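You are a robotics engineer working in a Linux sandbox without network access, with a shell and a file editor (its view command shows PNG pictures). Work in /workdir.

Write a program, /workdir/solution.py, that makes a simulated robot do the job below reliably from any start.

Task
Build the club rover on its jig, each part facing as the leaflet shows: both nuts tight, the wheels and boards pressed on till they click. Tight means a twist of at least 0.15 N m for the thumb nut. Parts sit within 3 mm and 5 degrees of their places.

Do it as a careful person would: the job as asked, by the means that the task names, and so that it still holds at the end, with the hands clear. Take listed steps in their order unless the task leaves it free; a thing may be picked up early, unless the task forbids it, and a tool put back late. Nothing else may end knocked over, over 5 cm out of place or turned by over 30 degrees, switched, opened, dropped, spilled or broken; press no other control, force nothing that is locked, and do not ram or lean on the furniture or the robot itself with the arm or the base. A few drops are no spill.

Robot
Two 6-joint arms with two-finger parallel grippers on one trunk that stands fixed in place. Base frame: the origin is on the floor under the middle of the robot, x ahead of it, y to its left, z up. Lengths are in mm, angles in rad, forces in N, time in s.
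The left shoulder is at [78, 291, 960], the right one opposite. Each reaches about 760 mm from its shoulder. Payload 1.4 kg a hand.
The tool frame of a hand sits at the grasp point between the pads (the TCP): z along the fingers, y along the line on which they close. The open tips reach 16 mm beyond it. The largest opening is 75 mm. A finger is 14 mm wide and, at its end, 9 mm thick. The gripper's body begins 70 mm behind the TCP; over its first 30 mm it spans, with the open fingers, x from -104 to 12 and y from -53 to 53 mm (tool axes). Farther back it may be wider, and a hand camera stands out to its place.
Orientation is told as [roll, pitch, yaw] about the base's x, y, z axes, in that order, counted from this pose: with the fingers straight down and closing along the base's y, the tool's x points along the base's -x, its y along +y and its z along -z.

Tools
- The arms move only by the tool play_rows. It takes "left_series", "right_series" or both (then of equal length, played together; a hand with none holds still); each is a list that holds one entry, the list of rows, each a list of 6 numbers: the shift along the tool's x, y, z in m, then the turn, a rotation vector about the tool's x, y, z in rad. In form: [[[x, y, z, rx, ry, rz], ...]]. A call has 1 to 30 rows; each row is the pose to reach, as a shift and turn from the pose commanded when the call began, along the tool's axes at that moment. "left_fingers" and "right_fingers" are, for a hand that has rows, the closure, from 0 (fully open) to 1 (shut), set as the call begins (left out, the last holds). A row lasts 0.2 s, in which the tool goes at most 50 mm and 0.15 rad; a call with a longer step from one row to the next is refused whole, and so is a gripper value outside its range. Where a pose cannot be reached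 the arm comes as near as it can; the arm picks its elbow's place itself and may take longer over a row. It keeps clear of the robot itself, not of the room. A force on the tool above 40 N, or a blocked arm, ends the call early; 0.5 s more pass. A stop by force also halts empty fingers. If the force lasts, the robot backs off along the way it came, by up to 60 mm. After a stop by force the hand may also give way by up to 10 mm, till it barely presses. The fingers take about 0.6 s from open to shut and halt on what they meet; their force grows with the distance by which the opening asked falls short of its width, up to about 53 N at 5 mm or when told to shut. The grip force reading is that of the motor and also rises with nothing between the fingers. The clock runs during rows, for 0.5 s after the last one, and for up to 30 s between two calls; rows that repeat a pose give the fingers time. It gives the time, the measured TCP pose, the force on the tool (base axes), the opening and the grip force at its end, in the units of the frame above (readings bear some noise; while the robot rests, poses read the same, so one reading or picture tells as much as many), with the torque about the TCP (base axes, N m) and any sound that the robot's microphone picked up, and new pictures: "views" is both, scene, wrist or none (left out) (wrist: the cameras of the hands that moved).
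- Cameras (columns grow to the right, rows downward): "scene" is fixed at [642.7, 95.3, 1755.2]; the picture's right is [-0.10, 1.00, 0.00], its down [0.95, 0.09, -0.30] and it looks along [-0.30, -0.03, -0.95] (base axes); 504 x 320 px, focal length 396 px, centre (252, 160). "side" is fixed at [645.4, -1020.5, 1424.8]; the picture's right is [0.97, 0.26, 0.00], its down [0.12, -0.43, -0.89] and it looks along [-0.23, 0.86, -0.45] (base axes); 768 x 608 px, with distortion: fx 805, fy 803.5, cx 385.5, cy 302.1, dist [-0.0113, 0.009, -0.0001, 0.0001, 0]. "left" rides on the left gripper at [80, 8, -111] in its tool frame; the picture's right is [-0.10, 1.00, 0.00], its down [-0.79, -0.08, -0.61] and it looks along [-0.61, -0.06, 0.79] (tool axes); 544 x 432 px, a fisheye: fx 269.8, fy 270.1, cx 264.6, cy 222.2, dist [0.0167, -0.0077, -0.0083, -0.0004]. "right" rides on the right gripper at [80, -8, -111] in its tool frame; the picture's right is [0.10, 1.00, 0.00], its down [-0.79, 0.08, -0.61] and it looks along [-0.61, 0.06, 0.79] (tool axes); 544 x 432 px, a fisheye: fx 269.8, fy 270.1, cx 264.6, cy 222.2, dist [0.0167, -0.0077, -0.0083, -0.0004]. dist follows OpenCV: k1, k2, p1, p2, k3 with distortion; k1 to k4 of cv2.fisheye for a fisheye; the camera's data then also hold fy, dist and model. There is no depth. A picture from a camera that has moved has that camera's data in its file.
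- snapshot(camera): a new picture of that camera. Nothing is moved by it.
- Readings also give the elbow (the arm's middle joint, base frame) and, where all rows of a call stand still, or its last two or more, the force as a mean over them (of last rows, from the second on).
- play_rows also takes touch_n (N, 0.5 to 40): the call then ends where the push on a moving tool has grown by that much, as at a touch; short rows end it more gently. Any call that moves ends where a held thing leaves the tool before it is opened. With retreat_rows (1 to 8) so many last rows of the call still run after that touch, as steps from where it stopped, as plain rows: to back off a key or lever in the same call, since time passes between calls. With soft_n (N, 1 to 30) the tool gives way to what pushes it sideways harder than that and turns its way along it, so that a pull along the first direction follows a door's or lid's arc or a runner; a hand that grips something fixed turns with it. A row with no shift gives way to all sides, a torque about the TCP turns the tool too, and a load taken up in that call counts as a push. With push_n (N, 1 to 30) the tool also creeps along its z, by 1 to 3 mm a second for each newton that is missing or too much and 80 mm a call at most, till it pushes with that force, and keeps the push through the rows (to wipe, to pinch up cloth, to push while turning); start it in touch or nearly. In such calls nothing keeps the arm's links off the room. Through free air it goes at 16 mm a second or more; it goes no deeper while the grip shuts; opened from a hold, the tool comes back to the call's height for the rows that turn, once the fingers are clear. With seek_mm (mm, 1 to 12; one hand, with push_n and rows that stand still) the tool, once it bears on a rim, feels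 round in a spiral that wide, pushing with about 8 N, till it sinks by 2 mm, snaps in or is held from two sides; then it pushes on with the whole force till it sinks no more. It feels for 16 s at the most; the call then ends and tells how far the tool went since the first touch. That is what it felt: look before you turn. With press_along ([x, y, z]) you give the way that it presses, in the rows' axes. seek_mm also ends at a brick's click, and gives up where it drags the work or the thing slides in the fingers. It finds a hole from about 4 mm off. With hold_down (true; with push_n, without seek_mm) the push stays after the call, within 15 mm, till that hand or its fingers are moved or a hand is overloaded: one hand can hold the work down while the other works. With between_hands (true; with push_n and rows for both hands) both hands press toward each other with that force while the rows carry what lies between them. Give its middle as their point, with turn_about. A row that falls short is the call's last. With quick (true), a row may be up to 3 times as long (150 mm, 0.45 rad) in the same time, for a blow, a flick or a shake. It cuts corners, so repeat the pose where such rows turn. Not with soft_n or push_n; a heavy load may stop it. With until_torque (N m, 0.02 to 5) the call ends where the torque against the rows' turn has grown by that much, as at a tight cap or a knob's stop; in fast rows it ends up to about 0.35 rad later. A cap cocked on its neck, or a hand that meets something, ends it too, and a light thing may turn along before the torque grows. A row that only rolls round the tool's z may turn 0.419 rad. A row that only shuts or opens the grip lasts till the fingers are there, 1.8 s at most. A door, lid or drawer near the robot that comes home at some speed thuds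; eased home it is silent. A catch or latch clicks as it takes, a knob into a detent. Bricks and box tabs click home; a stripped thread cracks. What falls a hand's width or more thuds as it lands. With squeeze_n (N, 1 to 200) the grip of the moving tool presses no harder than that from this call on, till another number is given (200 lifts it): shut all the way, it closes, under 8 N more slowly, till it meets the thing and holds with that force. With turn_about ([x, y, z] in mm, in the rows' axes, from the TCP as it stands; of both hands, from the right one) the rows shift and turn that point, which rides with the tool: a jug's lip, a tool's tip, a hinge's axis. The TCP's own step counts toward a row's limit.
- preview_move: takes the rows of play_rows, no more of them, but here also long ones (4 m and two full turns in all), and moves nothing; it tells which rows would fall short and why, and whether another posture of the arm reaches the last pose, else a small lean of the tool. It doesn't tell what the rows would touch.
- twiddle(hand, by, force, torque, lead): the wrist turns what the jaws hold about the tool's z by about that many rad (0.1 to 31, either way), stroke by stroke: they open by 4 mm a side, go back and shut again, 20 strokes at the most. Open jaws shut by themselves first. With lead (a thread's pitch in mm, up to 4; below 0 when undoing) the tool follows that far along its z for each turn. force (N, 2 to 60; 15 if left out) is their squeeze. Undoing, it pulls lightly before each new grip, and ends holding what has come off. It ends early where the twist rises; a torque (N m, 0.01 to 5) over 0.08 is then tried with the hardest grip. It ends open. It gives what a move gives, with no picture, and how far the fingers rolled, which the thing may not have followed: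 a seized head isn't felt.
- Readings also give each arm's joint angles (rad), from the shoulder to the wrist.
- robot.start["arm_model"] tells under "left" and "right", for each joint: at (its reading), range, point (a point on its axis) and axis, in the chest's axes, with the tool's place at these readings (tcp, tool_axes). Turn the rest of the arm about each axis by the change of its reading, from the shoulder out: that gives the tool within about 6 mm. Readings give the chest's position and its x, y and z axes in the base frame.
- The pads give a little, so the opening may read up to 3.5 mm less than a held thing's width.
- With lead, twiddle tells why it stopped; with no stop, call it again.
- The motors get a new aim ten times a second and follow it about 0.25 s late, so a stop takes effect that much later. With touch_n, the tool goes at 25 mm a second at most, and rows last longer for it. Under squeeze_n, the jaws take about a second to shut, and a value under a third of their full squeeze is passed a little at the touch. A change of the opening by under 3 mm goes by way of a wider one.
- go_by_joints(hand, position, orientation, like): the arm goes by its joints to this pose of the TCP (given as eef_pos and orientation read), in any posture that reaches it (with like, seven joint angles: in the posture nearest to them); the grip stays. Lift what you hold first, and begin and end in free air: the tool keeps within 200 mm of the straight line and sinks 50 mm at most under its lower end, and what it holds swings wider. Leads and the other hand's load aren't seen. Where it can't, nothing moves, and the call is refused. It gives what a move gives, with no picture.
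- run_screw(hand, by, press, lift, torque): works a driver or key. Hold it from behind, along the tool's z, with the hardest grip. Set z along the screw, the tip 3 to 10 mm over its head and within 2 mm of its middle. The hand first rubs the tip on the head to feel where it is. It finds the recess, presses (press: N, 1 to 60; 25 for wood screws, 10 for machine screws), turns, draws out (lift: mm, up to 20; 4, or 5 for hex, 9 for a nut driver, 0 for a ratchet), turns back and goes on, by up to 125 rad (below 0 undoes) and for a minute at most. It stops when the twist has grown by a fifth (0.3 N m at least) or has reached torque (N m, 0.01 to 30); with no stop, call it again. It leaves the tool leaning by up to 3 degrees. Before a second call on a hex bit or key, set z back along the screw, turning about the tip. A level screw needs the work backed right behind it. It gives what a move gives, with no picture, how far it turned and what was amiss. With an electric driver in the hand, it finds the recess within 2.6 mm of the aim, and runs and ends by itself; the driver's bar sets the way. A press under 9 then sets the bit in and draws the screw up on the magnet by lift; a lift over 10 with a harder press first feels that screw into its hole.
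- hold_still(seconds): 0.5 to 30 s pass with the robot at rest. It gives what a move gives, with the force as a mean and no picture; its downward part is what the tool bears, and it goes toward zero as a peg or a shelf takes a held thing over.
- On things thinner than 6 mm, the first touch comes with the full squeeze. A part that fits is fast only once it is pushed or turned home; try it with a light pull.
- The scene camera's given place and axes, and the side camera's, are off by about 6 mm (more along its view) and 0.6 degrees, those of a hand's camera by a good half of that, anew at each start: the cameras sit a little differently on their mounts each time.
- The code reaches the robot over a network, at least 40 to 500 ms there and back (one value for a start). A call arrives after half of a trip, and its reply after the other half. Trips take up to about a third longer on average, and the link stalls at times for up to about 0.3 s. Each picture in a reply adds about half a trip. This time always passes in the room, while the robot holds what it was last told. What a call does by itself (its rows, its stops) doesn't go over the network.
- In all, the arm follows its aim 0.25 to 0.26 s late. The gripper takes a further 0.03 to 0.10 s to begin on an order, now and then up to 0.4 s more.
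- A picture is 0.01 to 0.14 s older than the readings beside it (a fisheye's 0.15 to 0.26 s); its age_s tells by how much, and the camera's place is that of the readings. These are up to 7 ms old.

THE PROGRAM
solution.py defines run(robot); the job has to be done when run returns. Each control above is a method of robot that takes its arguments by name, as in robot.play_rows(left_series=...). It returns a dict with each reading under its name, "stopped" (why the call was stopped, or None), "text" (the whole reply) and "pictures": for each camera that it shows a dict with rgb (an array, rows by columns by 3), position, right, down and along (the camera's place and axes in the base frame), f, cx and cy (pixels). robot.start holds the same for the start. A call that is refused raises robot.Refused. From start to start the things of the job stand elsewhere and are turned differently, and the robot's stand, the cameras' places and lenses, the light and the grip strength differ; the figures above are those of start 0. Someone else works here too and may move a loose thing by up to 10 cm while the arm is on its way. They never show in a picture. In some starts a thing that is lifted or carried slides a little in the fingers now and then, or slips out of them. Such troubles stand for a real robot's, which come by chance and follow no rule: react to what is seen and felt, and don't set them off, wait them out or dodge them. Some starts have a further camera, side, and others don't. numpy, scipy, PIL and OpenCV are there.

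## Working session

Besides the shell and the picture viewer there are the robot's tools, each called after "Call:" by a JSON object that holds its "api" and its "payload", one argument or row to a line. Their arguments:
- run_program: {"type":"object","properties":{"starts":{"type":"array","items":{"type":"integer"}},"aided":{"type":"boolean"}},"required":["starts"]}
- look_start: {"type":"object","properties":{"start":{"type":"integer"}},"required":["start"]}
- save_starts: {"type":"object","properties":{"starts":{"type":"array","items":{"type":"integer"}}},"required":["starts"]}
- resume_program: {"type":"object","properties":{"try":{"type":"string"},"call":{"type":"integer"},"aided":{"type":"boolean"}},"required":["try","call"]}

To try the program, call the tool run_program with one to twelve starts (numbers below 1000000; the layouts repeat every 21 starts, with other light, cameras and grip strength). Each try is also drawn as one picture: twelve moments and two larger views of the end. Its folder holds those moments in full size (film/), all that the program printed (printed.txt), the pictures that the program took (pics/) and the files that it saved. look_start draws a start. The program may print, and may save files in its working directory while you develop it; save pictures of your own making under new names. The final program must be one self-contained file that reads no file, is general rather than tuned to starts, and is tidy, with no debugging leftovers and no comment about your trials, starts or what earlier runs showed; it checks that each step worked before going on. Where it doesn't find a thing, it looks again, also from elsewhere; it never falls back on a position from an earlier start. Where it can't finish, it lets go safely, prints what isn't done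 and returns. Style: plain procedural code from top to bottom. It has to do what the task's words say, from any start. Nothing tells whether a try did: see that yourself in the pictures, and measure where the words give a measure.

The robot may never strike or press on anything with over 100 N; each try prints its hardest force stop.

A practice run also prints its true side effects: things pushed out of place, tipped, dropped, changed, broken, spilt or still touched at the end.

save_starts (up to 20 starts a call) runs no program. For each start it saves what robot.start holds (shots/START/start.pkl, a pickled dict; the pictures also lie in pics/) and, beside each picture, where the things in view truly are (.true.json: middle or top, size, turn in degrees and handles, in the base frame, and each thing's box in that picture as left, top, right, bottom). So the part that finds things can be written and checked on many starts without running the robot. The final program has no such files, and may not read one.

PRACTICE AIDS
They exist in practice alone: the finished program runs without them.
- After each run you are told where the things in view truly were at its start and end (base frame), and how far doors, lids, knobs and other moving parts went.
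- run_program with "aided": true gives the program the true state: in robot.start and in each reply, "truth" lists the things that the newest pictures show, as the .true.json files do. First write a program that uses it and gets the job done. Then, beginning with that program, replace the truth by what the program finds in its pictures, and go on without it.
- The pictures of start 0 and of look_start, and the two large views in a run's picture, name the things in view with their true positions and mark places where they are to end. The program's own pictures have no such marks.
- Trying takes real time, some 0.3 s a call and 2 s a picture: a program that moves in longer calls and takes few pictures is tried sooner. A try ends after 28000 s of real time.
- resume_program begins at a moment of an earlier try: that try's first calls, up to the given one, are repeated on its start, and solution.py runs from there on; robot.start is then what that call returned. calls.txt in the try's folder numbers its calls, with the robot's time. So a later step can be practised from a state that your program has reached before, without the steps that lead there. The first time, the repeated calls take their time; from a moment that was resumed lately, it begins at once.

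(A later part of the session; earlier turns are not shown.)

```bash
cd /workdir/dev/src; cat e_calib.py g_clear.py
```

```text
# ---------------------------------------------------------------- where the hands truly are
#
# The readings miss the true pose by degrees. For each arm a Kalman filter learns the errors from the poses at which
# its camera sees the bench: stand (6), joint zeros (6), sag (3), camera mount (6) and a local remainder (6).

STAND, ZEROS, SAG, MOUNT, LOCAL = slice(0, 6), slice(6, 12), slice(12, 15), slice(15, 21), slice(21, 27)
LOCAL_DOUBT = np.array([0.8] * 3 + [0.0025] * 3)
FIRST_DOUBT = np.r_[12, 12, 4, 0.01, 0.015, 0.02, [0.035] * 6, [0.015] * 3, [2.5] * 3, [0.006] * 3, LOCAL_DOUBT]
SIGHT_DOUBT = np.array([0.15] * 3 + [0.0006] * 3)


def stand_pose(job, arm, errors):
    foot = shift(ARM_FOOT[arm.hand])
    return inverse(job.jig) @ foot @ from_step(errors[STAND]) @ inverse(foot)


def joint_errors(q, errors):
    upper, fore = np.sin(q[..., 1]), np.sin(q[..., 1] + q[..., 2] - 0.24)
    hand = np.sin(q[..., 1:4].sum(-1))
    sag = np.zeros(q.shape)
    sag[..., 1:4] = np.stack([0.6 * upper + 0.4 * fore, fore + 0.5 * hand, hand], -1) * errors[SAG]
    return errors[ZEROS] + sag


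def true_tool(job, arm, q, errors=None):
    """Where the tool is when the joints read q."""
    errors = arm.errors if errors is None else errors
    return stand_pose(job, arm, errors) @ tool_pose(arm.hand, q + joint_errors(q, errors)) @ from_step(errors[LOCAL])


def solve(job, arm, tools):
    """The joint readings at which the tool truly is at these poses, and the room left to the limits."""
    wanted = inverse(stand_pose(job, arm, arm.errors)) @ tools @ inverse(from_step(arm.errors[LOCAL]))
    true_q, room = joint_angles(arm.hand, wanted)
    q = true_q - joint_errors(true_q - joint_errors(true_q, arm.errors), arm.errors)
    return q, np.minimum(room, joint_angles(arm.hand, tool_pose(arm.hand, q))[1] - (q[..., 2] < 0.3))


def mount_pose(arm, errors=None):
    return arm.mount @ from_step((arm.errors if errors is None else errors)[MOUNT])


def expected_camera(job, arm):
    """The camera's pose by the filter, and how each error would move it."""
    def camera(errors):
        return true_tool(job, arm, arm.q, errors) @ mount_pose(arm, errors)
    sizes = FIRST_DOUBT / 100
    pose = camera(arm.errors)
    return pose, (to_step(inverse(pose) @ np.array([camera(arm.errors + step) for step in np.diag(sizes)])) / sizes[:, None]).T


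def learn(arm, slopes, surprise, noise):
    gain = arm.doubt @ slopes.T @ np.linalg.inv(slopes @ arm.doubt @ slopes.T + noise)
    arm.errors = arm.errors + gain @ surprise
    arm.doubt = arm.doubt - gain @ slopes @ arm.doubt


def forget_locally(arm):
    """The local remainder fades as the arm moves on."""
    keep = np.ones(len(FIRST_DOUBT))
    keep[LOCAL] = 0.9 * np.exp(-norm(arm.q - arm.q_seen) / 0.4)
    arm.errors, arm.q_seen = arm.errors * keep, arm.q
    arm.doubt = arm.doubt * np.outer(keep, keep) + np.diag((1.00002 - keep ** 2) * FIRST_DOUBT ** 2)


def painted_points(view, scene, pitch):
    """Points of the first model of a scene as a grid of pixels sees them, with their paints and pixels."""
    pixels = pixel_grid(view, pitch)
    ways = rays(view, pixels)
    depth, paint, thing, _ = cast(scene + view.near, view.pose, ways)
    seen = thing == 0
    return carry(view.pose, ways[seen] * depth[seen, None]), paint[seen], pixels[seen]


def colour_match(view, points, paint, poses):
    """How well painted points match the picture at each pose of a stack."""
    pixels = project(view, carry(inverse(view.pose) @ poses, points))
    return np.where(in_picture(view, pixels), likeness(tone(sample(view.image, pixels)), paint), 0.4).mean(-1)


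def balance_colours(view, scene):
    """Evens out the camera's exposure and cast by the green mat, or by whatever else is known."""
    _, paint, pixels = painted_points(view, scene, 9)
    seen = view.rgb[pixels[:, 1], pixels[:, 0]] + 1.0
    ratio = COLOURS[paint] / seen
    on_mat = (paint == PAINT_INDEX["mat"]) & (seen[:, 1] > 1.1 * seen[:, 0]) & (seen[:, 1] > seen[:, 2])
    if on_mat.sum() > 30:
        set_gain(view, np.median(ratio[on_mat], 0))
    elif len(ratio) > 30:
        set_gain(view, view.gain * np.median(ratio[:, 1]) / view.gain[1])


def find_jig(picture):
    """The jig's pose in the base frame from the fixed camera overhead, and how well it matches."""
    view = new_view(picture, camera_pose(picture))
    set_gain(view, 125 / view.rgb.mean((0, 1)) ** 0.5 / view.rgb.mean() ** 0.5)
    floor = np.mgrid[-420:421:28, -200:201:20].reshape(2, -1).T
    floor = np.r_[floor, np.mgrid[-50:51:12, -80:81:14].reshape(2, -1).T, np.mgrid[225:300:14, -70:91:20].reshape(2, -1).T]
    ways = np.c_[floor, np.full(len(floor), -5000)]
    depth, paint, _, _ = cast([(SETTING, EYE)], shift(0, 0, MAT + 5000), unit(ways))
    points = unit(ways) * depth[:, None] + (0, 0, MAT + 5000)
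    best, spans = np.array([480.0, 30, -np.pi / 2]), np.array([160, 260, 1.3])
    for counts in ((9, 14, 19), (7, 7, 7), (7, 7, 7)):
        tried = best + np.stack(np.meshgrid(*[np.linspace(-1, 1, n) for n in counts]), -1).reshape(-1, 3) * spans
        poses = turn(2, tried[:, 2])
        poses[:, :2, 3] = tried[:, :2]
        chosen = colour_match(view, points, paint, poses).argmax()
        best, spans, jig = tried[chosen], 2.4 * spans / np.array(counts), poses[chosen]
        balance_colours(view, [(SETTING, jig)])
    found = fit_edges(SETTING, jig, [view], [], (15, 15, 0.01, 1e-5, 1e-5, 0.05), (6, 3, 2))
    return found.pose, found.score


def aim_roughly(view, setting, doubt):
    """Turns a view's camera to where the bench's colours match best."""
    for span in (3 * doubt, 0.8 * doubt):
        points, paint, _ = painted_points(view, [(setting, EYE)], 14)
        if len(points) < 30:
            return
        turns = np.tile(EYE, (7 ** 3, 1, 1))
        turns[:, :3, :3] = Rotation.from_rotvec(np.mgrid[-1:1:7j, -1:1:7j, -1:1:7j].reshape(3, -1).T * span).as_matrix()
        match = colour_match(view, points, paint, view.pose @ inverse(turns) @ inverse(view.pose))
        place_view(view, view.pose @ turns[match.argmax()])
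        balance_colours(view, [(setting, EYE)])


def place_view(view, pose):
    """Moves a view's camera, and with it the gripper in front of it."""
    view.near = [(shape, pose @ inverse(view.pose) @ at) for shape, at in view.near]
    view.pose = pose


def known_parts(job, but=None):
    return [(part.kind.shape, part.pose) for part in job.parts if part.pose is not None and part is not but]


def hand_view(job, arm, picture):
    """Places a hand camera's picture by the bench in it, and lets the arm's filter learn from that."""
    forget_locally(arm)
    expected, slopes = expected_camera(job, arm)
    doubt = slopes @ arm.doubt @ slopes.T
    view = new_view(picture, expected)
    tool = expected @ inverse(mount_pose(arm))
    view.hand, view.near = arm.hand, [(PALM, tool), (model(finger_solids(arm.gap), 20), tool)]
    set_gain(view, arm.gain)
    others = known_parts(job)
    balance_colours(view, [(job.setting, EYE)] + others)
    angle = np.sqrt(np.diag(doubt)[3:].max() + np.diag(doubt)[:3].max() / 250 ** 2)
    if angle > 0.015:
        aim_roughly(view, job.setting, min(angle, 0.05))
    reaches = (10, 5, 2) if angle > 0.008 else (5, 2)
    found = fit_edges(job.setting, EYE, [view], others, 4 * doubt, reaches, expected, view.pose @ inverse(expected))
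    view.score = found.score
    view.sure = found.score > 0.25 and found.score * found.count > 40
    if view.sure:
        seen = found.information - np.linalg.inv(4 * doubt) + np.diag([1e-4] * 3 + [1.0] * 3)
        step = to_step(inverse(expected) @ inverse(found.pose) @ view.pose)
        learn(arm, slopes, np.linalg.solve(seen, found.information @ step), 12 * np.linalg.inv(seen) + np.diag(SIGHT_DOUBT ** 2))
        arm.gain = view.gain
    place_view(view, true_tool(job, arm, arm.q) @ mount_pose(arm))
    return view


def calibrate_mount(arm, views):
    """Learns how the camera sits on the gripper from the open fingers in its pictures."""
    seen = [Record(**{**vars(view), "pose": mount_pose(arm), "near": [(PALM, EYE)]}) for view in views]
    found = fit_edges(model(finger_solids(arm.gap), 1.5), EYE, seen, [], np.diag(FIRST_DOUBT[MOUNT] ** 2), (12, 6, 3, 2), seen[0].pose)
    if found.score > 0.3:
        step = to_step(inverse(seen[0].pose) @ inverse(found.pose) @ seen[0].pose)
        noise = np.linalg.inv(found.information) * len(views) + np.diag(SIGHT_DOUBT ** 2)
        learn(arm, np.eye(len(FIRST_DOUBT))[MOUNT], step, noise)
    return found.score > 0.3


def new_arm(reply, hand):
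    read = read_pose(reply, hand)
    q = joint_angles(hand, read)[0]
    return Record(hand=hand, aim=read, lost=True, q=q, q_seen=q, gap=reply[hand + "_finger_gap"], held=None, grip=None, lead=np.zeros(6),
                  errors=np.zeros(len(FIRST_DOUBT)), doubt=np.diag(FIRST_DOUBT ** 2), gain=np.ones(3),
                  mount=inverse(read) @ camera_pose(reply["pictures"][hand]))


# ---------------------------------------------------------------- keeping clear

STANDOFF = 35.0
MAP_CORNER, MAP_SIZE = np.array([-700, -620]), (1400, 1100)
ROBOT_PLATE = model([box("grey", (-200, 180), 930, (800, 858))] + [
    rod("grey", 2, ARM_FOOT[hand][:2], (858, 130), (1010, 130), sides=8) for hand in HANDS], 50)
STUD_ROOM = model([rod("steel", 2, (side * STUD[0], STUD[1]), (DECK, 13), (STUD_TOP + 1, 13), sides=8) for side in SIDES], 50)
OBSTACLES = model([box("paper", 500, (184 + 6 * n, 400), (TABLE, TABLE + 12 * n + 6)) for n in range(23)] + [
    box("black", (400, 640), (75, 500), (TABLE, 800)), box("black", (-520, -385), (85, 300), (TABLE, 753))], 50)


def height_map(job, without=()):
    """Heights of all that stands on the bench, a cell a millimetre: with a small margin and with a wider one."""
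    things = [(job.setting, EYE), (STUD_ROOM, job.chassis), (OBSTACLES, EYE), (ROBOT_PLATE, inverse(job.jig))]
    things += [(part.kind.shape, part.pose) for part in job.parts if part.pose is not None and not any(part is p for p in without)]
    tops = [carry(pose, solid.corners) for shape, pose in things for solid in shape.solids]
    heights = np.full(MAP_SIZE[::-1], TABLE, np.float32)
    for corners in sorted(tops, key=lambda corners: corners[:, 2].max()):
        outline_ = cv2.convexHull(np.round(corners[:, :2] - MAP_CORNER).astype(np.int32))
        cv2.fillConvexPoly(heights, outline_, float(max(TABLE, corners[:, 2].max())))
    return [cv2.dilate(heights, np.ones((size, size))) for size in (1, 7, 25)]


def clearance(heights, poses, points):
    """Least height above the map of points that ride on each pose."""
    places = carry(poses.astype(np.float32), points.astype(np.float32))
    cells = np.clip((places[..., :2] - MAP_CORNER + 0.5).astype(np.int32), 0, np.array(MAP_SIZE) - 1)
    return (places[..., 2] - heights[cells[..., 1], cells[..., 0]]).min(-1)


def opening_for(width):
    return min(75.0, width + 14)


def reach_cost(job, arm, tools):
    q, room = solve(job, arm, tools)
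    return np.where(room > 0.035, 0.06 / np.maximum(room, 0.01), np.inf)


def grasp_table(job, arm, grasps, poses, maps, slack, lift):
    """The cost of each grasp on a part at each of these poses (infinite: it can't be had), and the tool's poses.

    The fingers need `slack` of room on each side, and the hand must also reach the pose shifted by `lift`.
    """
    tools = poses[:, None] @ grasps.poses
    cost = np.where(tools[..., 2, 2] < -0.45, grasps.costs + 1 + tools[..., 2, 2], np.inf)
    for change in (lambda t: t, lambda t: shift(lift) @ t, lambda t: t @ shift(0, 0, -STANDOFF)):
        left = np.isfinite(cost)
        cost[left] += reach_cost(job, arm, change(tools[left])) / 3
    for width in np.unique(grasps.widths):
        for points, tight, wide, need in hand_hull(width, slack):
            left = np.isfinite(cost) & (grasps.widths == width)
            if left.any():
                cost[left] += np.where(clearance(maps[tight], tools[left], points) > need, 0, np.inf)
                left &= np.isfinite(cost)
                cost[left] += np.clip(1 - clearance(maps[wide], tools[left], points) / (4 * need), 0, 1) * 0.7
    return cost, tools


@lru_cache(None)
def hand_hull(width, slack):
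    """Points on the gripper's body and on its fingers, each with the maps to check them on and the room they need."""
    gap = min(75, width + 2 * slack)
    return (body_points(gap), 1, 2, 3), (np.r_[pad_points(gap), pad_points(width, False)[:30]], 0, 1, 1)


def grasp_costs(job, arm, grasps, poses, maps, slack=5, lift=(0, 0, 25)):
    """For each grasp its least cost on a part at any of these poses, and the part's pose that gives it."""
    cost = grasp_table(job, arm, grasps, poses, maps, slack, lift)[0]
    return cost.min(0), poses[cost.argmin(0)]
```

```bash
cd /workdir/dev/src; cat h_move.py i_find.py
```

```text
# ---------------------------------------------------------------- moving

ARM_BALLS = 11
STIFFNESS = np.array([80, 80, 80, 10, 10, 10]) * 1000.0
REST = {"left": np.array([0.9, -0.15, 1.45, 1.25, 0, 0]), "right": np.array([-0.9, -0.15, 1.45, 1.25, 0, 0])}


def take_readings(job, reply):
    for line in reply["text"].splitlines():
        if line.startswith("heard"):
            job.heard += line.replace(",", " ").split()[1:]
    for arm in job.arms.values():
        arm.q = joint_angles(arm.hand, read_pose(reply, arm.hand))[0]
        arm.gap = reply[arm.hand + "_finger_gap"]
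        if arm.held is not None:
            arm.held.pose = actual(job, arm) @ arm.grip


def actual(job, arm):
    return true_tool(job, arm, arm.q)


def aimed(arm):
    return joint_angles(arm.hand, arm.aim)[0]


def commanded(job, arm):
    return true_tool(job, arm, aimed(arm))


def play(job, arm, path, gap=None, **options):
    """Plays rows of joint angles, and opens or shuts the fingers to `gap` as they begin. Gives the last reply."""
    aims = tool_pose(arm.hand, np.array(path))
    if gap is not None:
        options[arm.hand + "_fingers"] = float(np.clip(1 - gap / 75, 0, 1))
    for first in range(0, len(aims), 30):
        batch = aims[first:first + 30]
        rows = to_step(inverse(arm.aim) @ batch) * (0.001, 0.001, 0.001, 1, 1, 1)
        reply = job.robot.play_rows(**{arm.hand + "_series": [rows.tolist()]}, **options)
        take_readings(job, reply)
        arm.aim = batch[-1]
        short = [f"{key}: {value}" for key, value in reply.items() if "out of reach" in key]
        if reply["stopped"] or short or "push_n" in options:
            arm.aim, arm.lost = read_pose(reply, arm.hand), True
        if short or (reply["stopped"] and "until_torque" not in options):
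            raise Trouble(f"the {arm.hand} arm was stopped: {reply['stopped'] or short[0]}")
    return reply


def regain_aim(job, arm):
    """After a stop the commanded pose is known only roughly: command the present pose anew."""
    if arm.lost:
        aim = tool_pose(arm.hand, np.clip(arm.q, JOINT_LOW + 0.02, JOINT_HIGH - 0.02))
        angles = Rotation.from_matrix(aim[:3, :3] @ FINGERS_DOWN).as_euler("xyz")
        try:
            take_readings(job, job.robot.go_by_joints(hand=arm.hand, position=aim[:3, 3].tolist(), orientation=angles.tolist()))
            arm.aim, arm.lost = aim, False
        except job.robot.Refused:
            pass


def timed(hand, path, pace):
    """Rows along a finely spaced path of joint angles: `pace` mm a row at most, easing in and out."""
    tools = tool_pose(hand, path)
    far, angle = apart(tools[:-1], tools[1:])
    run = np.r_[0, np.cumsum(np.maximum(far / pace, angle / min(8, pace / 3)) + 1e-9)]
    count = int(run[-1] + 1) + (run[-1] > 1.5)
    steps = np.ones(count)
    steps[[0, -1]] = 0.5
    at = np.cumsum(steps) / steps.sum() * run[-1]
    return np.stack([np.interp(at, run, angles) for angles in path.T], 1)


def between(start, end, count):
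    """Poses on the straight way from one to another, both included."""
    step = to_step(inverse(start) @ end)
    poses = np.tile(EYE, (count, 1, 1))
    shares = np.linspace(0, 1, count)[:, None]
    poses[:, :3, :3], poses[:, :3, 3] = Rotation.from_rotvec(shares * step[3:]).as_matrix(), shares * step[:3]
    return start @ poses


def follow(job, arm, tools, pace=20.0, hold=0, gap=None, **options):
    """Commands the tool along true poses."""
    rows = timed(arm.hand, np.r_[[aimed(arm)], joints_for(job, arm, np.array(tools)[1:])], pace)
    return play(job, arm, np.r_[rows, [rows[-1]] * hold] if hold else rows, gap, **options)


def glide(job, arm, goal, pace=20.0, hold=0, gap=None, **options):
    return follow(job, arm, between(commanded(job, arm), goal, 12), pace, hold, gap, **options)


def stay(job, arm, rows, gap=None, **options):
    return play(job, arm, [aimed(arm)] * rows, gap, **options)


def joints_for(job, arm, tools):
    q, room = solve(job, arm, tools)
    if np.min(room) < 0.002:
        raise Trouble(f"a pose is out of the {arm.hand} arm's reach")
    return q


def creep(job, arm, goal, rows=4, gap=None):
    """Goes slowly to a pose nearby in free air, and learns by how much the command must lead the soft joints."""
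    q = joints_for(job, arm, goal)
    play(job, arm, np.linspace(aimed(arm), q + arm.lead, rows + 1)[1:], gap)
    arm.lead = arm.lead + 0.45 * (q - arm.q)


def hover(job, arm, goal, within, tries, spot=EYE):
    """Creeps until a spot on the tool is truly within so many mm of its goal, along each axis."""
    for _ in range(tries):
        creep(job, arm, goal, int(3 + apart(actual(job, arm), goal)[0] / 8))
        if (np.abs((goal @ spot - actual(job, arm) @ spot)[:3, 3]) <= within).all():
            return True
    return False


def arm_spheres(job, arm, q, as_read=False):
    """Middles (one set for each row of q) and radii of spheres that cover an arm, truly or as its readings have it."""
    errors = arm.errors * (not as_read)
    upper, fore, wrist, flange, tool = link_poses(arm.hand, q + joint_errors(q, errors))
    hand = [(x, y, -75, 36) for x in (-80, -45, -10) for y in (-40, 0, 40)] + [(80, 0, -120, 28), (42, 0, -120, 22), (-44, 0, -125, 52)]
    hand += [(x, side * (arm.gap / 2 + 4), z, r) for side in SIDES for x, z, r in ((0, 9, 8), (-4, -3, 11), (-11, -18, 17), (-26, -36, 28))]
    groups = ((upper, [(0, 0, z, 48) for z in (70, 140, 200, 264)]), (fore, [(x, 0, 58, 46) for x in (50, 115, 180, 245)]),
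              (wrist, [(0, 0, 74, 48), (-68, 0, 70, 44), (-45, 0, 30, 36)]), (tool, hand))
    middles = np.concatenate([carry(stand_pose(job, arm, errors) @ link, np.array(balls)[:, :3]) for link, balls in groups], -2)
    return middles, np.concatenate([np.array(balls)[:, 3] for _, balls in groups])


def arms_apart(job, arm, q, other_q, balls=None):
    """Least distance from an arm at each row of q to the other arm, or to that one's first few spheres.

    The robot guards itself by its readings, so these must stay apart as well as the true arms.
    """
    gaps = []
    for as_read in (False, True):
        mine, radii = arm_spheres(job, arm, np.atleast_2d(q), as_read)
        theirs, their_radii = arm_spheres(job, job.arms[OTHER[arm.hand]], other_q, as_read)
        gaps.append((norm(mine[:, :, None] - theirs[:balls]) - radii[:, None] - their_radii[:balls]).min((1, 2)))
    return np.min(gaps, 0)


def hand_points(arm):
    points = [pad_points(arm.gap)[::4], body_points(arm.gap)]
    return np.concatenate(points + ([carry(arm.grip, arm.held.kind.shape.corners)] if arm.held is not None else []))


def route(job, arm, goal_q):
    """A clear path of joint angles to the goal, or None."""
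    other, start_q = job.arms[OTHER[arm.hand]], aimed(arm)
    maps, points = height_map(job, [arm.held, other.held]), hand_points(arm)
    ends = true_tool(job, arm, np.array([start_q, goal_q]))
    near = arms_apart(job, arm, np.array([start_q, goal_q]), other.q).min()
    for rise in (0, 25, 50, 90, 140, None):
        raised, room = solve(job, arm, shift(0, 0, rise or 0) @ ends)
        lifted = np.array([start_q, goal_q]) - np.array([0, 1, 0, 0, 0, 0]) * (140 if rise is None else rise) / 400
        raised = np.where(room[:, None] > 0.03, raised, lifted)
        tucked = [np.r_[q[0], REST[arm.hand][1:]] for q in raised] if rise is None else []
        stops = [start_q, raised[0]] + tucked + [raised[1], goal_q]
        path = np.concatenate([np.linspace(a, b, int(np.abs(a - b).max() / 0.025) + 2) for a, b in zip(stops, stops[1:])])
        tools = true_tool(job, arm, path)
        from_ends = np.minimum(*[far + 2 * angle for far, angle in (apart(end, tools) for end in ends)])
        clear = np.where(from_ends > 45, clearance(maps[2], tools, points) > 12, clearance(maps[0], tools, points) > np.minimum(
            from_ends / 4, 3) + min(clearance(maps[0], ends, points).min(), 0) - 1)
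        if clear.all() and (arms_apart(job, arm, path, other.q) > np.minimum(from_ends / 3 + near - 5, 35)).all():
            return path
    return None


def travel(job, arm, goal_q, gap=None):
    """Goes round obstacles to these joint angles; the other arm makes way if it must."""
    regain_aim(job, arm)
    other = job.arms[OTHER[arm.hand]]
    path = route(job, arm, goal_q) if arms_apart(job, arm, goal_q, other.q)[0] > 45 or other.held is not None else None
    if path is None and other.held is None and norm(other.q - REST[other.hand]) > 0.1 and goal_q is not REST[arm.hand]:
        travel(job, other, REST[other.hand])
        path = route(job, arm, goal_q)
    if path is None:
        raise Trouble(f"the {arm.hand} arm finds no clear way")
    rows = timed(arm.hand, path, 44)
    play(job, arm, np.r_[rows, rows[-1:]], gap)
    arm.lead = 0.6 * (goal_q - arm.q)


def travel_to(job, arm, goal, gap=None):
    travel(job, arm, joints_for(job, arm, goal), gap)


def look(job, arm):
    picture = job.robot.snapshot(camera=arm.hand)["pictures"][arm.hand]
    arm.q = joint_angles(arm.hand, camera_pose(picture) @ inverse(arm.mount))[0]
    if arm.held is not None:
        arm.held.pose = actual(job, arm) @ arm.grip
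    view = hand_view(job, arm, picture)
    if arm.held is not None:
        arm.held.pose = actual(job, arm) @ arm.grip
    return view


def viewpoints(job, arm, target, distances):
    """Joint angles at which the hand's camera sees a point from clear air, with the lines of sight."""
    choices = np.arange(0, 360, 15), (-20, -5, 10, 25, 40, 55), distances, (0.1, 0.35, 0.58), (-0.3, 0, 0.3)
    headings, tilts, fars, rises, asides = [values.ravel() for values in np.meshgrid(*choices)]
    tools = turn(2, np.radians(headings)) @ turn(1, -np.radians(tilts)) @ pose_of(FINGERS_DOWN, (0, 0, 0))
    cameras = tools @ mount_pose(arm)
    sights = (cameras @ turn(1, asides) @ turn(0, rises))[:, :3, 2]
    tools[:, :3, 3] = target - sights * fars[:, None] - cameras[:, :3, 3]
    q, room = solve(job, arm, tools)
    good = room > 0.08
    good[good] = clearance(height_map(job, [arm.held])[2], tools[good], hand_points(arm)) > 20
    return q[good], sights[good], fars[good]


def force_offset(job, arm, q, point, force):
    """How far the joints' command must lead for the soft joints to press with a force at a point."""
    tool = true_tool(job, arm, q)
    moved = true_tool(job, arm, q + 1e-4 * np.eye(6)) @ inverse(tool)
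    return (carry(moved, point[None])[:, 0] - point) @ force / 1e-4 / STIFFNESS


def start_job(robot):
    job = Record(robot=robot, parts=new_parts(), heard=[], chassis=EYE, setting=SETTING,
                 arms={hand: new_arm(robot.start, hand) for hand in HANDS})
    job.jig, _ = find_jig(robot.start["pictures"]["scene"])
    return job


# ---------------------------------------------------------------- finding the parts

def surroundings(job, part):
    return [(job.setting, EYE)] + known_parts(job, part)


def hands_seen_from(job, view):
    """The view, with the other gripper among the things that may hide something."""
    other = job.arms[OTHER[view.hand]]
    tool = actual(job, other)
    view.near = view.near[:2] + [(PALM, tool), (model(finger_solids(other.gap), 20), tool)]
    return view


def refit(job, part, views, doubt=(3, 3, 3, 0.08, 0.08, 0.08), reaches=(8, 4, 2)):
    return fit_edges(part.kind.shape, part.pose, views, surroundings(job, part), doubt, reaches, shift(part.kind.middle))


def laid_flat(job, part, pose):
    """The resting pose next to this one if the floor under the part is level, else None."""
    kind = part.kind
    corners = carry(pose, kind.shape.corners)
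    floors = corners[:, 2] - clearance(height_map(job, [part])[0], pose, kind.shape.corners[:, None])
    low = corners[:, 2] < corners[:, 2].min() + 3
    for rest in kind.rests:
        ups = (rest.pose @ kind.turns)[:, 2, :3]
        up = pose[:3, :3] @ ups[(ups @ pose[2, :3]).argmax()]
        if up[2] > np.cos(np.radians(6)):
            middle = carry(pose, kind.middle)
            flat = shift(middle) @ from_step(np.r_[0, 0, 0, np.cross(up, (0, 0, 1))]) @ shift(-middle) @ pose
            drop = carry(flat, kind.shape.corners)[:, 2].min() - floors[low].max()
            if abs(drop) < 3 and (floors[low] > floors[low].max() - 0.5).mean() > 0.3:
                return shift(0, 0, -drop) @ flat
    return None


def refit_lying(job, part, views, reaches=(6, 3, 2)):
    """Fits a loose part, flat on the floor if it seems to lie so."""
    found = refit(job, part, views, (2, 2, 1, 0.04, 0.04, 0.04), reaches)
    flat = laid_flat(job, part, found.pose)
    if flat is not None:
        pivot = inverse(flat) @ shift(carry(flat, part.kind.middle))
        lying = fit_edges(part.kind.shape, flat, views, surroundings(job, part), (2, 2, 0.2, 0.001, 0.001, 0.04), (3, 2), pivot)
        if lying.score > 0.85 * found.score:
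            return lying
    return found


def refit_held(job, arm, views, reaches=(8, 4, 2)):
    """Fits the held part, which can hardly move but along the pads."""
    part = arm.held
    tool = actual(job, arm)
    found = fit_edges(part.kind.shape, tool @ arm.grip, views, surroundings(job, part), (1.5, 0.6, 1.5, 0.015, 0.06, 0.015), reaches,
                      inverse(arm.grip))
    return found


def refit_chassis(job, views):
    """The chassis has some play in the jig; the parts that are built in go with it."""
    found = fit_edges(CHASSIS, job.chassis, views, [(BENCH, EYE)] + known_parts(job), (0.7, 0.7, 0.1, 0.001, 0.001, 0.007), (4, 2), shift(0, 0, DECK))
    if found.score > 0.25:
        for part in job.parts:
            if part.done:
                part.pose = found.pose @ inverse(job.chassis) @ part.pose
        job.chassis = found.pose
        job.setting = model(BENCH.solids + [moved(solid, found.pose) for solid in CHASSIS.solids], 3)
    return found.score
```

```bash
cd /workdir/dev/src; cat j_plan.py k_handle.py
```

```text
# ---------------------------------------------------------------- choosing grasps

def grasps_for(kind):
    if kind.grasps is None:
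        kind.grasps = grasps_of(kind.shape, kind.pinches)
    return kind.grasps


def some_grasps(grasps, chosen):
    return Record(poses=grasps.poses[chosen], widths=grasps.widths[chosen], costs=grasps.costs[chosen])


def seat_costs(job, arm, part, grasps, maps):
    """For each grasp the cost of bringing the part into its place, and the part's pose there.

    The part goes the last `drop` mm without the fingers needing room. The clamp's holes allow a slant.
    """
    slants = np.array((0, 4, -4, 8, -8) if part.kind is CLAMP else (0,))
    seats = job.chassis @ shift(-part.way * part.drop) @ part.home @ turn(0, np.radians(slants))[:, None] @ part.kind.turns
    seats = seats.reshape(-1, 4, 4)
    cost = grasp_table(job, arm, grasps, seats, maps, 2, -part.way * (part.stroke + 8 - part.drop))[0]
    cost += np.repeat(np.abs(slants) / 8, len(part.kind.turns))[:, None]
    return cost.min(0), seats[cost.argmin(0)]


def free_spots(job, part, maps):
    """A few well separated spots on the mat where there is room to lay the part down, the best first."""
    free = (maps[1] < MAT + 1) & (maps[0] > MAT - 0.01)
    room = cv2.distanceTransform(free.astype(np.uint8), cv2.DIST_L2, 3)
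    spots = np.mgrid[-330:331:10, -140:121:10].reshape(2, -1).T
    spare = room[spots[:, 1] - MAP_CORNER[1], spots[:, 0] - MAP_CORNER[0]] - part.kind.radius
    feet = carry(inverse(job.jig), np.array(list(ARM_FOOT.values())))[:, :2]
    awkward = np.abs(norm(spots[:, None] - feet) - 400)
    cost = np.where(spare > 4, awkward.min(1) / 100 + awkward.max(1) / 200 - np.minimum(spare, 30) / 20, np.inf)
    chosen = []
    while np.isfinite(cost.min()) and len(chosen) < 4:
        chosen.append(spots[cost.argmin()])
        cost[norm(spots - chosen[-1]) < 90] = np.inf
    return chosen


def set_downs(job, part, maps):
    """Poses in which the part may be laid down on the way, each with a cost for the chance that it topples."""
    for spot in free_spots(job, part, maps):
        for rest in part.kind.rests:
            if rest.tipping > 9:
                round_on_top = part.kind.round_about is not None and abs(rest.pose[2, part.kind.round_about]) > 0.9
                for yaw in range(0, 1 if round_on_top else 360, 30):
                    yield shift(*spot, MAT) @ turn(2, np.radians(yaw)) @ rest.pose, 3 + 12 / rest.tipping


def thinned(cost, count):
    """Indices of the cheapest few grasps and of an even choice among the other possible ones."""
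    possible = np.flatnonzero(np.isfinite(cost))
    return np.r_[possible[np.argsort(cost[possible])[:count // 4]], possible[::len(possible) // count + 1]]


def meeting_poses(job):
    """Poses of a part, turned every way, low over the bench between the two arms."""
    poses = np.tile(EYE, (900, 1, 1))
    poses[:, :3, :3] = Rotation.random(len(poses), random_state=0).as_matrix()
    poses[:, :3, 3] = carry(inverse(job.jig), np.array([(420, 0, 890), (480, 0, 900), (380, 0, 910)]))[np.arange(len(poses)) % 3]
    return poses


def hands_apart(giving, giver_width, taking, taker_width):
    """The least distance between two grippers on one part, also while either of them comes or goes."""
    points = np.r_[pad_points(taker_width + 8)[::2], pad_points(taker_width, False), body_points(taker_width)]
    poses = shift(0, 0, 12) @ inverse(giving) @ taking, inverse(giving) @ taking, inverse(giving) @ taking @ shift(0, 0, -12)
    return distance_to(gripper_room(giver_width), carry(np.array(poses), points)).min()


def plan_hand_over(job, grasps, takes, to_go, maps):
    """The cheapest way to pass a part from one hand to the other, or None."""
    arms, meetings, best = list(job.arms.values()), meeting_poses(job), None
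    for giver, taker in ((0, 1), (1, 0)):
        sets = np.unique(thinned(takes[giver], 80)), np.unique(thinned(to_go[taker], 60))
        if not (len(sets[0]) and len(sets[1])):
            continue
        tools = [meetings[:, None] @ grasps.poses[chosen] for chosen in sets]
        rooms = [np.where(poses[..., 2, 2] < 0.1, solve(job, arms[index], poses)[1], 0) for index, poses in zip((giver, taker), tools)]
        common = np.float32(rooms[0] > 0.2).T @ np.float32(rooms[1] > 0.2)
        facing = grasps.poses[sets[0], :3, 2] @ grasps.poses[sets[1], :3, 2].T
        cost = takes[giver, sets[0], None] + to_go[taker, sets[1]] + 2 * facing + np.where(common > 1, 4 + 2 / np.sqrt(common + 1), np.inf)
        for pair in np.argsort(cost, None)[:500]:
            first, second = np.unravel_index(pair, cost.shape)
            if cost[first, second] >= (best.cost if best else np.inf):
                break
            giving, taking = sets[0][first], sets[1][second]
            space = hands_apart(grasps.poses[giving], grasps.widths[giving], grasps.poses[taking], grasps.widths[taking])
            total = cost[first, second] + max(0, 8 - space) / 2
            if space < 2 or (best and total >= best.cost):
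                continue
            room = np.minimum(rooms[0][:, first], rooms[1][:, second])
            for index in np.argsort(-room)[:min(5, int(common[first, second]))]:
                both = np.array([tools[0][index, first], tools[1][index, second]])
                q = [solve(job, arms[hand], tool)[0] for hand, tool in zip((giver, taker), both)]
                if clearance(maps[2], both, body_points(40)).min() > 20 and arms_apart(job, arms[giver], *q, ARM_BALLS)[0] > 20:
                    best = Record(cost=total, giver=giver, giving=giving, taker=taker, taking=taking, pose=meetings[index])
                    break
    return best


def plan_move(job, part):
    """The next move with a part: which arm takes it how, who takes it over, and where it goes.

    The move is final if it ends at the part's place. Otherwise the part is laid down to be grasped anew.
    """
    maps, arms = height_map(job, [part]), list(job.arms.values())
    grasps, turns = grasps_for(part.kind), part.kind.turns
    takes, lying = map(np.array, zip(*[grasp_costs(job, arm, grasps, part.pose @ turns, maps) for arm in arms]))
    to_go, goals = map(np.array, zip(*[seat_costs(job, arm, part, grasps, maps) for arm in arms]))
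    takes += np.random.default_rng(part.tries).random(takes.shape) * min(part.tries, 3) * 0.4
    final = np.ones(to_go.shape, bool)
    if (takes + to_go).min() > 7.5 and np.isfinite(takes).any():
        chosen = np.unique(np.concatenate([thinned(cost, 70) for cost in (*takes, *to_go, grasps.costs)]))
        grasps = some_grasps(grasps, chosen)
        takes, lying, to_go, goals, final = [table[:, chosen] for table in (takes, lying, to_go, goals, final)]
        stops = []
        for pose, risk in set_downs(job, part, maps):
            cost, poses = map(np.array, zip(*[grasp_costs(job, arm, grasps, pose @ turns, maps) for arm in arms]))
            stops.append((cost, poses, risk))
        for cost, poses, risk in stops * 3:
            through = cost + (cost + to_go).min() + risk
            better = through < to_go
            to_go[better], goals[better], final[better] = through[better], poses[better], False

    def hold(hand, index):
        return Record(arm=arms[hand], grasp=grasps.poses[index], width=grasps.widths[index], start=lying[hand, index],
                      goal=goals[hand, index], final=final[hand, index], taker=None)
    total = takes + to_go
    passing = plan_hand_over(job, grasps, takes, to_go, maps) if total.min() > 12 else None
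    if passing and passing.cost < total.min():
        move = hold(passing.giver, passing.giving)
        move.taker, move.goal = hold(passing.taker, passing.taking), passing.pose
        move.cost = passing.cost  #dbg
        return move
    if not np.isfinite(total.min()):
        raise Trouble(f"no grasp leads from where the {part.name} lies to its place")
    move = hold(*np.unravel_index(total.argmin(), total.shape))
    move.cost = total.min()  #dbg
    return move


# ---------------------------------------------------------------- picking up and laying down

def between_pads(grasp, tool):
    """The pose that a part takes in the hand: the pads set its side and two of its angles."""
    step = to_step(inverse(grasp) @ tool) * (1, 0, 1, 0, 1, 0)
    return inverse(grasp @ from_step(step))


def close_on(job, arm, part, grasp, width):
    """Brings the open fingers from their standoff round the part and shuts them."""
    goal = part.pose @ grasp
    creep(job, arm, goal @ shift(0, 0, -14))
    hover(job, arm, goal, 1.1, 4)
    grip = between_pads(grasp, inverse(part.pose) @ actual(job, arm))
    print(" close", rel(actual(job, arm), goal)[:3], end=" ")  #dbg
    stay(job, arm, 3, 0, squeeze_n=200)
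    print("gap", arm.gap, width)  #dbg
    if not width - 5 < arm.gap < width + 2.5:
        raise Trouble(f"the {part.name} is not between the fingers")
    return grip


def pick(job, part, move):
    arm = move.arm
    print("##", part.name, arm.hand, move.width, show(move.start @ move.grasp), show(move.goal @ move.grasp), round(move.cost, 1), "t", job.robot.last["time_s"])  #dbg
    part.pose = move.start
    travel_to(job, arm, part.pose @ move.grasp @ shift(0, 0, -STANDOFF), opening_for(move.width))
    found = refit_lying(job, part, [look(job, arm)])
    print(" refit", round(found.score, 2), rel(found.pose, part.pose), end="")  #dbg
    part.pose = found.pose
    arm.grip = close_on(job, arm, part, move.grasp, move.width)
    arm.held = part
    glide(job, arm, shift(0, 0, 25) @ commanded(job, arm), 12)


def check_grip(job, arm, views):
    found = refit_held(job, arm, views)
    grip = inverse(actual(job, arm)) @ found.pose
    print(" grip", round(found.score, 2), found.count, rel(grip, arm.grip))  #dbg
    arm.grip, arm.held.pose = grip, found.pose


def relax(job, arm):
    """Takes the load off the hand where it stands."""
    play(job, arm, np.linspace(aimed(arm), arm.q + arm.lead, 4)[1:])


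def release(job, arm, by=6):
    """Opens the fingers and draws them back."""
    part, arm.held = arm.held, None
    clear = actual(job, arm) @ shift(0, 0, -STANDOFF)
    stay(job, arm, 3, min(75, arm.gap + by + 1))
    for _ in range(3):
        with suppress(Trouble):
            creep(job, arm, clear, 5)
            break
    return part


def lay_down(job, arm, pose):
    travel_to(job, arm, shift(0, 0, 20) @ pose @ inverse(arm.grip))
    check_grip(job, arm, [look(job, arm)])
    for height in (7, -0.5):
        creep(job, arm, shift(0, 0, height) @ pose @ inverse(arm.grip))
    release(job, arm, 9).pose = pose


def watch(job, arm, part):
    """The other hand's view of a part from the side while this hand works there, or None."""
    other, tool = job.arms[OTHER[arm.hand]], actual(job, arm)
    target = carry(part.pose, part.kind.middle)
    q, sights, fars = viewpoints(job, other, target, (180, 220, 260, 310, 370))
    free = np.flatnonzero(arms_apart(job, other, q, arm.q) > 48)
    q, sights, fars = q[free], sights[free], fars[free]
    own = unit(target - (tool @ mount_pose(arm))[:3, 3])
    scene = [(PALM, tool), (model(finger_solids(arm.gap), 20), tool)] + known_parts(job, part)
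    spots = carry(part.pose, part.kind.shape.corners[::len(part.kind.shape.corners) // 7]) * 0.9 + 0.1 * target
    hidden = np.mean([cast(scene, shift(spot), -sights)[0] < 500 for spot in spots], 0)
    cost = fars / 150 - 1.5 * norm(np.cross(sights, own)) + 0.15 * norm(q - other.q) + 2 * hidden + np.maximum(sights[:, 2] + 0.5, 0) * 2
    for index in np.argsort(cost)[:6]:
        if route(job, other, q[index]) is not None:
            print(" watch", fars[index], round(hidden[index], 1), sights[index].round(1), end="")  #dbg
            travel(job, other, q[index])
            return hands_seen_from(job, look(job, other))
    return None


# ---------------------------------------------------------------- putting in

FEELING_SPOTS = np.array([(0, 0), (0, 0), (0, 1.2), (0, -1.2), (1.1, -0.6), (1.1, 0.9), (-1.1, 0.9), (-1.1, -0.9), (0, -2), (0, 0), (0, 2), (0, 0)])


def way_left(job, arm, seat):
    """How far the held part still is from its seat, along its way in."""
    return (job.chassis @ seat - arm.held.pose)[:3, 3] @ arm.held.way


def on_way(job, arm, seat, left):
    """The tool's pose when the held part is still `left` mm from its seat, which is given in the chassis' frame."""
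    return shift(-arm.held.way * left) @ job.chassis @ seat @ inverse(arm.grip)


def press(job, arm, tools, forces):
    """Plays tool poses while the soft joints press the held part on with these forces."""
    part = arm.held
    q = joints_for(job, arm, np.array(tools))
    give = [force_offset(job, arm, q[-1], carry(part.pose, part.plug), force) for force in np.eye(3)]
    return play(job, arm, q + arm.lead + np.array(forces) @ give)


def is_in(job, arm, seat):
    return clicked(job) or way_left(job, arm, seat) < arm.held.stroke - arm.held.drop - 2.6


def corner_first(job, arm, seat):
    """Dips one corner of the held part into its bay, slides it into the bay's corner and levels it there."""
    part, maps = arm.held, height_map(job, [arm.held])
    at_rim, options = on_way(job, arm, seat, part.stroke - part.drop), []
    for toward in np.array([(x, y, 0) for x in SIDES for y in SIDES[part.kind is MOTOR:]]):
        low = (at_rim @ arm.grip)[:3, 3] + (toward - (0, 0, 1)) * part.foot
        slant = np.array([0, 0, 0, -0.04 * toward[1], 0.1 * toward[0], 0])
        deepest = shift(low - (0, 0, 3)) @ from_step(slant) @ shift(-low) @ at_rim
        room = np.minimum([clearance(maps[1], deepest, pad_points(arm.gap)), clearance(maps[1], deepest, body_points(arm.gap)) - 4,
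                           solve(job, arm, shift(0, 0, 7) @ deepest)[1] * 60], 3)
        options.append((norm(low - at_rim[:3, 3]) / 30 - room.min() - 0.2 * room.sum(), toward, low, slant))
    _, toward, low, slant = min(options, key=lambda option: option[0])

    def tool(offset, share=1.0):
        return shift(low + offset) @ from_step(share * slant) @ shift(-low) @ at_rim
    up, start, end = np.array([0, 0, 1.0]), -toward * (2.5, 4, 0), toward * 1.5
    hover(job, arm, tool(start + 4 * up), (1.2, 1.8, 2), 3, arm.grip)
    print("  hover", toward[:2], rel(part.pose, tool(start + 4 * up) @ arm.grip)[:3], end="")  #dbg
    offsets = np.r_[np.linspace(start + 4 * up, start - 3 * up, 6)[1:], np.linspace(start, end, 7)[1:] - 3 * up]
    forces = np.r_[np.zeros((3, 3)), np.outer((0.4, 0.8), -up), np.linspace(0.2 * toward, 0.9 * toward, 6) - 0.8 * up]
    press(job, arm, [tool(offset) for offset in offsets], forces)
    reached = (part.pose - tool(0 * up) @ arm.grip)[:3, 3]
    print(" slid", reached.round(1), end="")  #dbg
    there = reached * (1, 1, 0) - 0.3 * toward
    shares = np.linspace(1, 0, 7)[1:]
    press(job, arm, [tool(there - (4 - share) * up, share) for share in shares], np.linspace(0.5 * toward - up, 0.1 * toward - 1.2 * up, 6))
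    print(" level", rel(part.pose, job.chassis @ seat), is_in(job, arm, seat))  #dbg
    return is_in(job, arm, seat)


def feel_in(job, arm, seat):
    """Sets the held part on the rim of its place and feels about, pressing lightly, until it slips in."""
    part = arm.held
    rim, level = part.stroke - part.drop, part.way == 0
    hover(job, arm, on_way(job, arm, seat, rim + 3), np.where(level, 0.7, 1.5), 4, arm.grip @ shift(part.plug))
    print("  hover", rel(part.pose, job.chassis @ seat), end="")  #dbg
    press(job, arm, [on_way(job, arm, seat, rim + left) for left in (2, 1, 0, -1, -2, -2, -2)], np.outer((0, 0, 0, 0, 0.2, 0.5, 0.9), part.way))
    lead = np.zeros(3)
    for spot in FEELING_SPOTS @ np.eye(3)[level]:
        print(" ", rel(part.pose, job.chassis @ seat)[:3], end="")  #dbg
        if is_in(job, arm, seat):
            break
        miss = (spot + carry(job.chassis @ seat, part.plug) - carry(part.pose, part.plug)) * level
        leads = np.linspace(lead, np.clip(lead + 1.2 * miss, -5, 5), 5)[1:]
        press(job, arm, [shift(step) @ on_way(job, arm, seat, rim - 2) for step in leads], [0.9 * part.way] * 4)
        lead = leads[-1]
    print(" ", is_in(job, arm, seat))  #dbg
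    return is_in(job, arm, seat)


def push_home(job, arm, seat):
    """Presses the held part home; a part that should click is pressed harder until it does."""
    part = arm.held
    for force in (1.2, 2.5, 4, 6, 9, 13, 18, 24) if part.clicks else (1.0,):
        if clicked(job):
            break
        aside = (part.pose - job.chassis @ seat)[:3, 3] * (part.way == 0)
        goal = shift(0.7 * aside) @ on_way(job, arm, seat, -part.drop if part.clicks else 0)
        press(job, arm, [goal] * 3, np.outer((0.7, 0.85, 1), force * part.way))
        print("  push", force, rel(part.pose, job.chassis @ seat), wrench(job, arm)[:3].round(1), job.heard)  #dbg


def clicked(job):
    """Whether the last thing heard since the part came to its place was a click rather than a coming off."""
    sounds = [sound for sound in job.heard if sound in ("snap", "click", "pop")]
    return bool(sounds) and sounds[-1] != "pop"


def measure(job, arm, watched):
    """Looks at the held part and the chassis with both hands' cameras."""
    views = [look(job, arm)] + ([hands_seen_from(job, look(job, job.arms[OTHER[arm.hand]]))] if watched else [])
    refit_chassis(job, views)
    if arm.held is not None:
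        check_grip(job, arm, views)
    return views


def put_in(job, arm, goal):
    part, seat = arm.held, inverse(job.chassis) @ goal
    travel_to(job, arm, on_way(job, arm, seat, part.stroke - part.drop + 8))
    views = [look(job, arm)]
    check_grip(job, arm, views)
    views += [view for view in [watch(job, arm, part)] if view]
    refit_chassis(job, views)
    check_grip(job, arm, views)
    job.heard = []
    for attempt in range(5):
        if attempt:
            measure(job, arm, len(views) > 1)
        if (corner_first if part.foot else feel_in)(job, arm, seat):
            break
        creep(job, arm, on_way(job, arm, seat, part.stroke - part.drop + 7))
    else:
        raise Trouble(f"the {part.name} does not go in")
    push_home(job, arm, seat)
    relax(job, arm)
    release(job, arm)
    home = job.chassis @ part.home @ part.kind.turns
    part.pose = home[apart(home, part.pose)[1].argmin()]
    views = measure(job, arm, len(views) > 1)
    found = refit(job, part, views)
    print(" END", round(found.score, 2), rel(found.pose, part.pose), "chassis", rel(job.chassis @ shift(0, 0, DECK), shift(0, 0, DECK)), job.heard)  #dbg
    part.pose, part.done = found.pose, True


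def move_part(job, part):
    move = plan_move(job, part)
    pick(job, part, move)
    if move.final:
        put_in(job, move.arm, move.goal)
    else:
        lay_down(job, move.arm, move.goal)
        found = refit(job, part, [look(job, move.arm)])
        print(" LAID", round(found.score, 2), rel(found.pose, part.pose))  #dbg
        part.pose = found.pose
```

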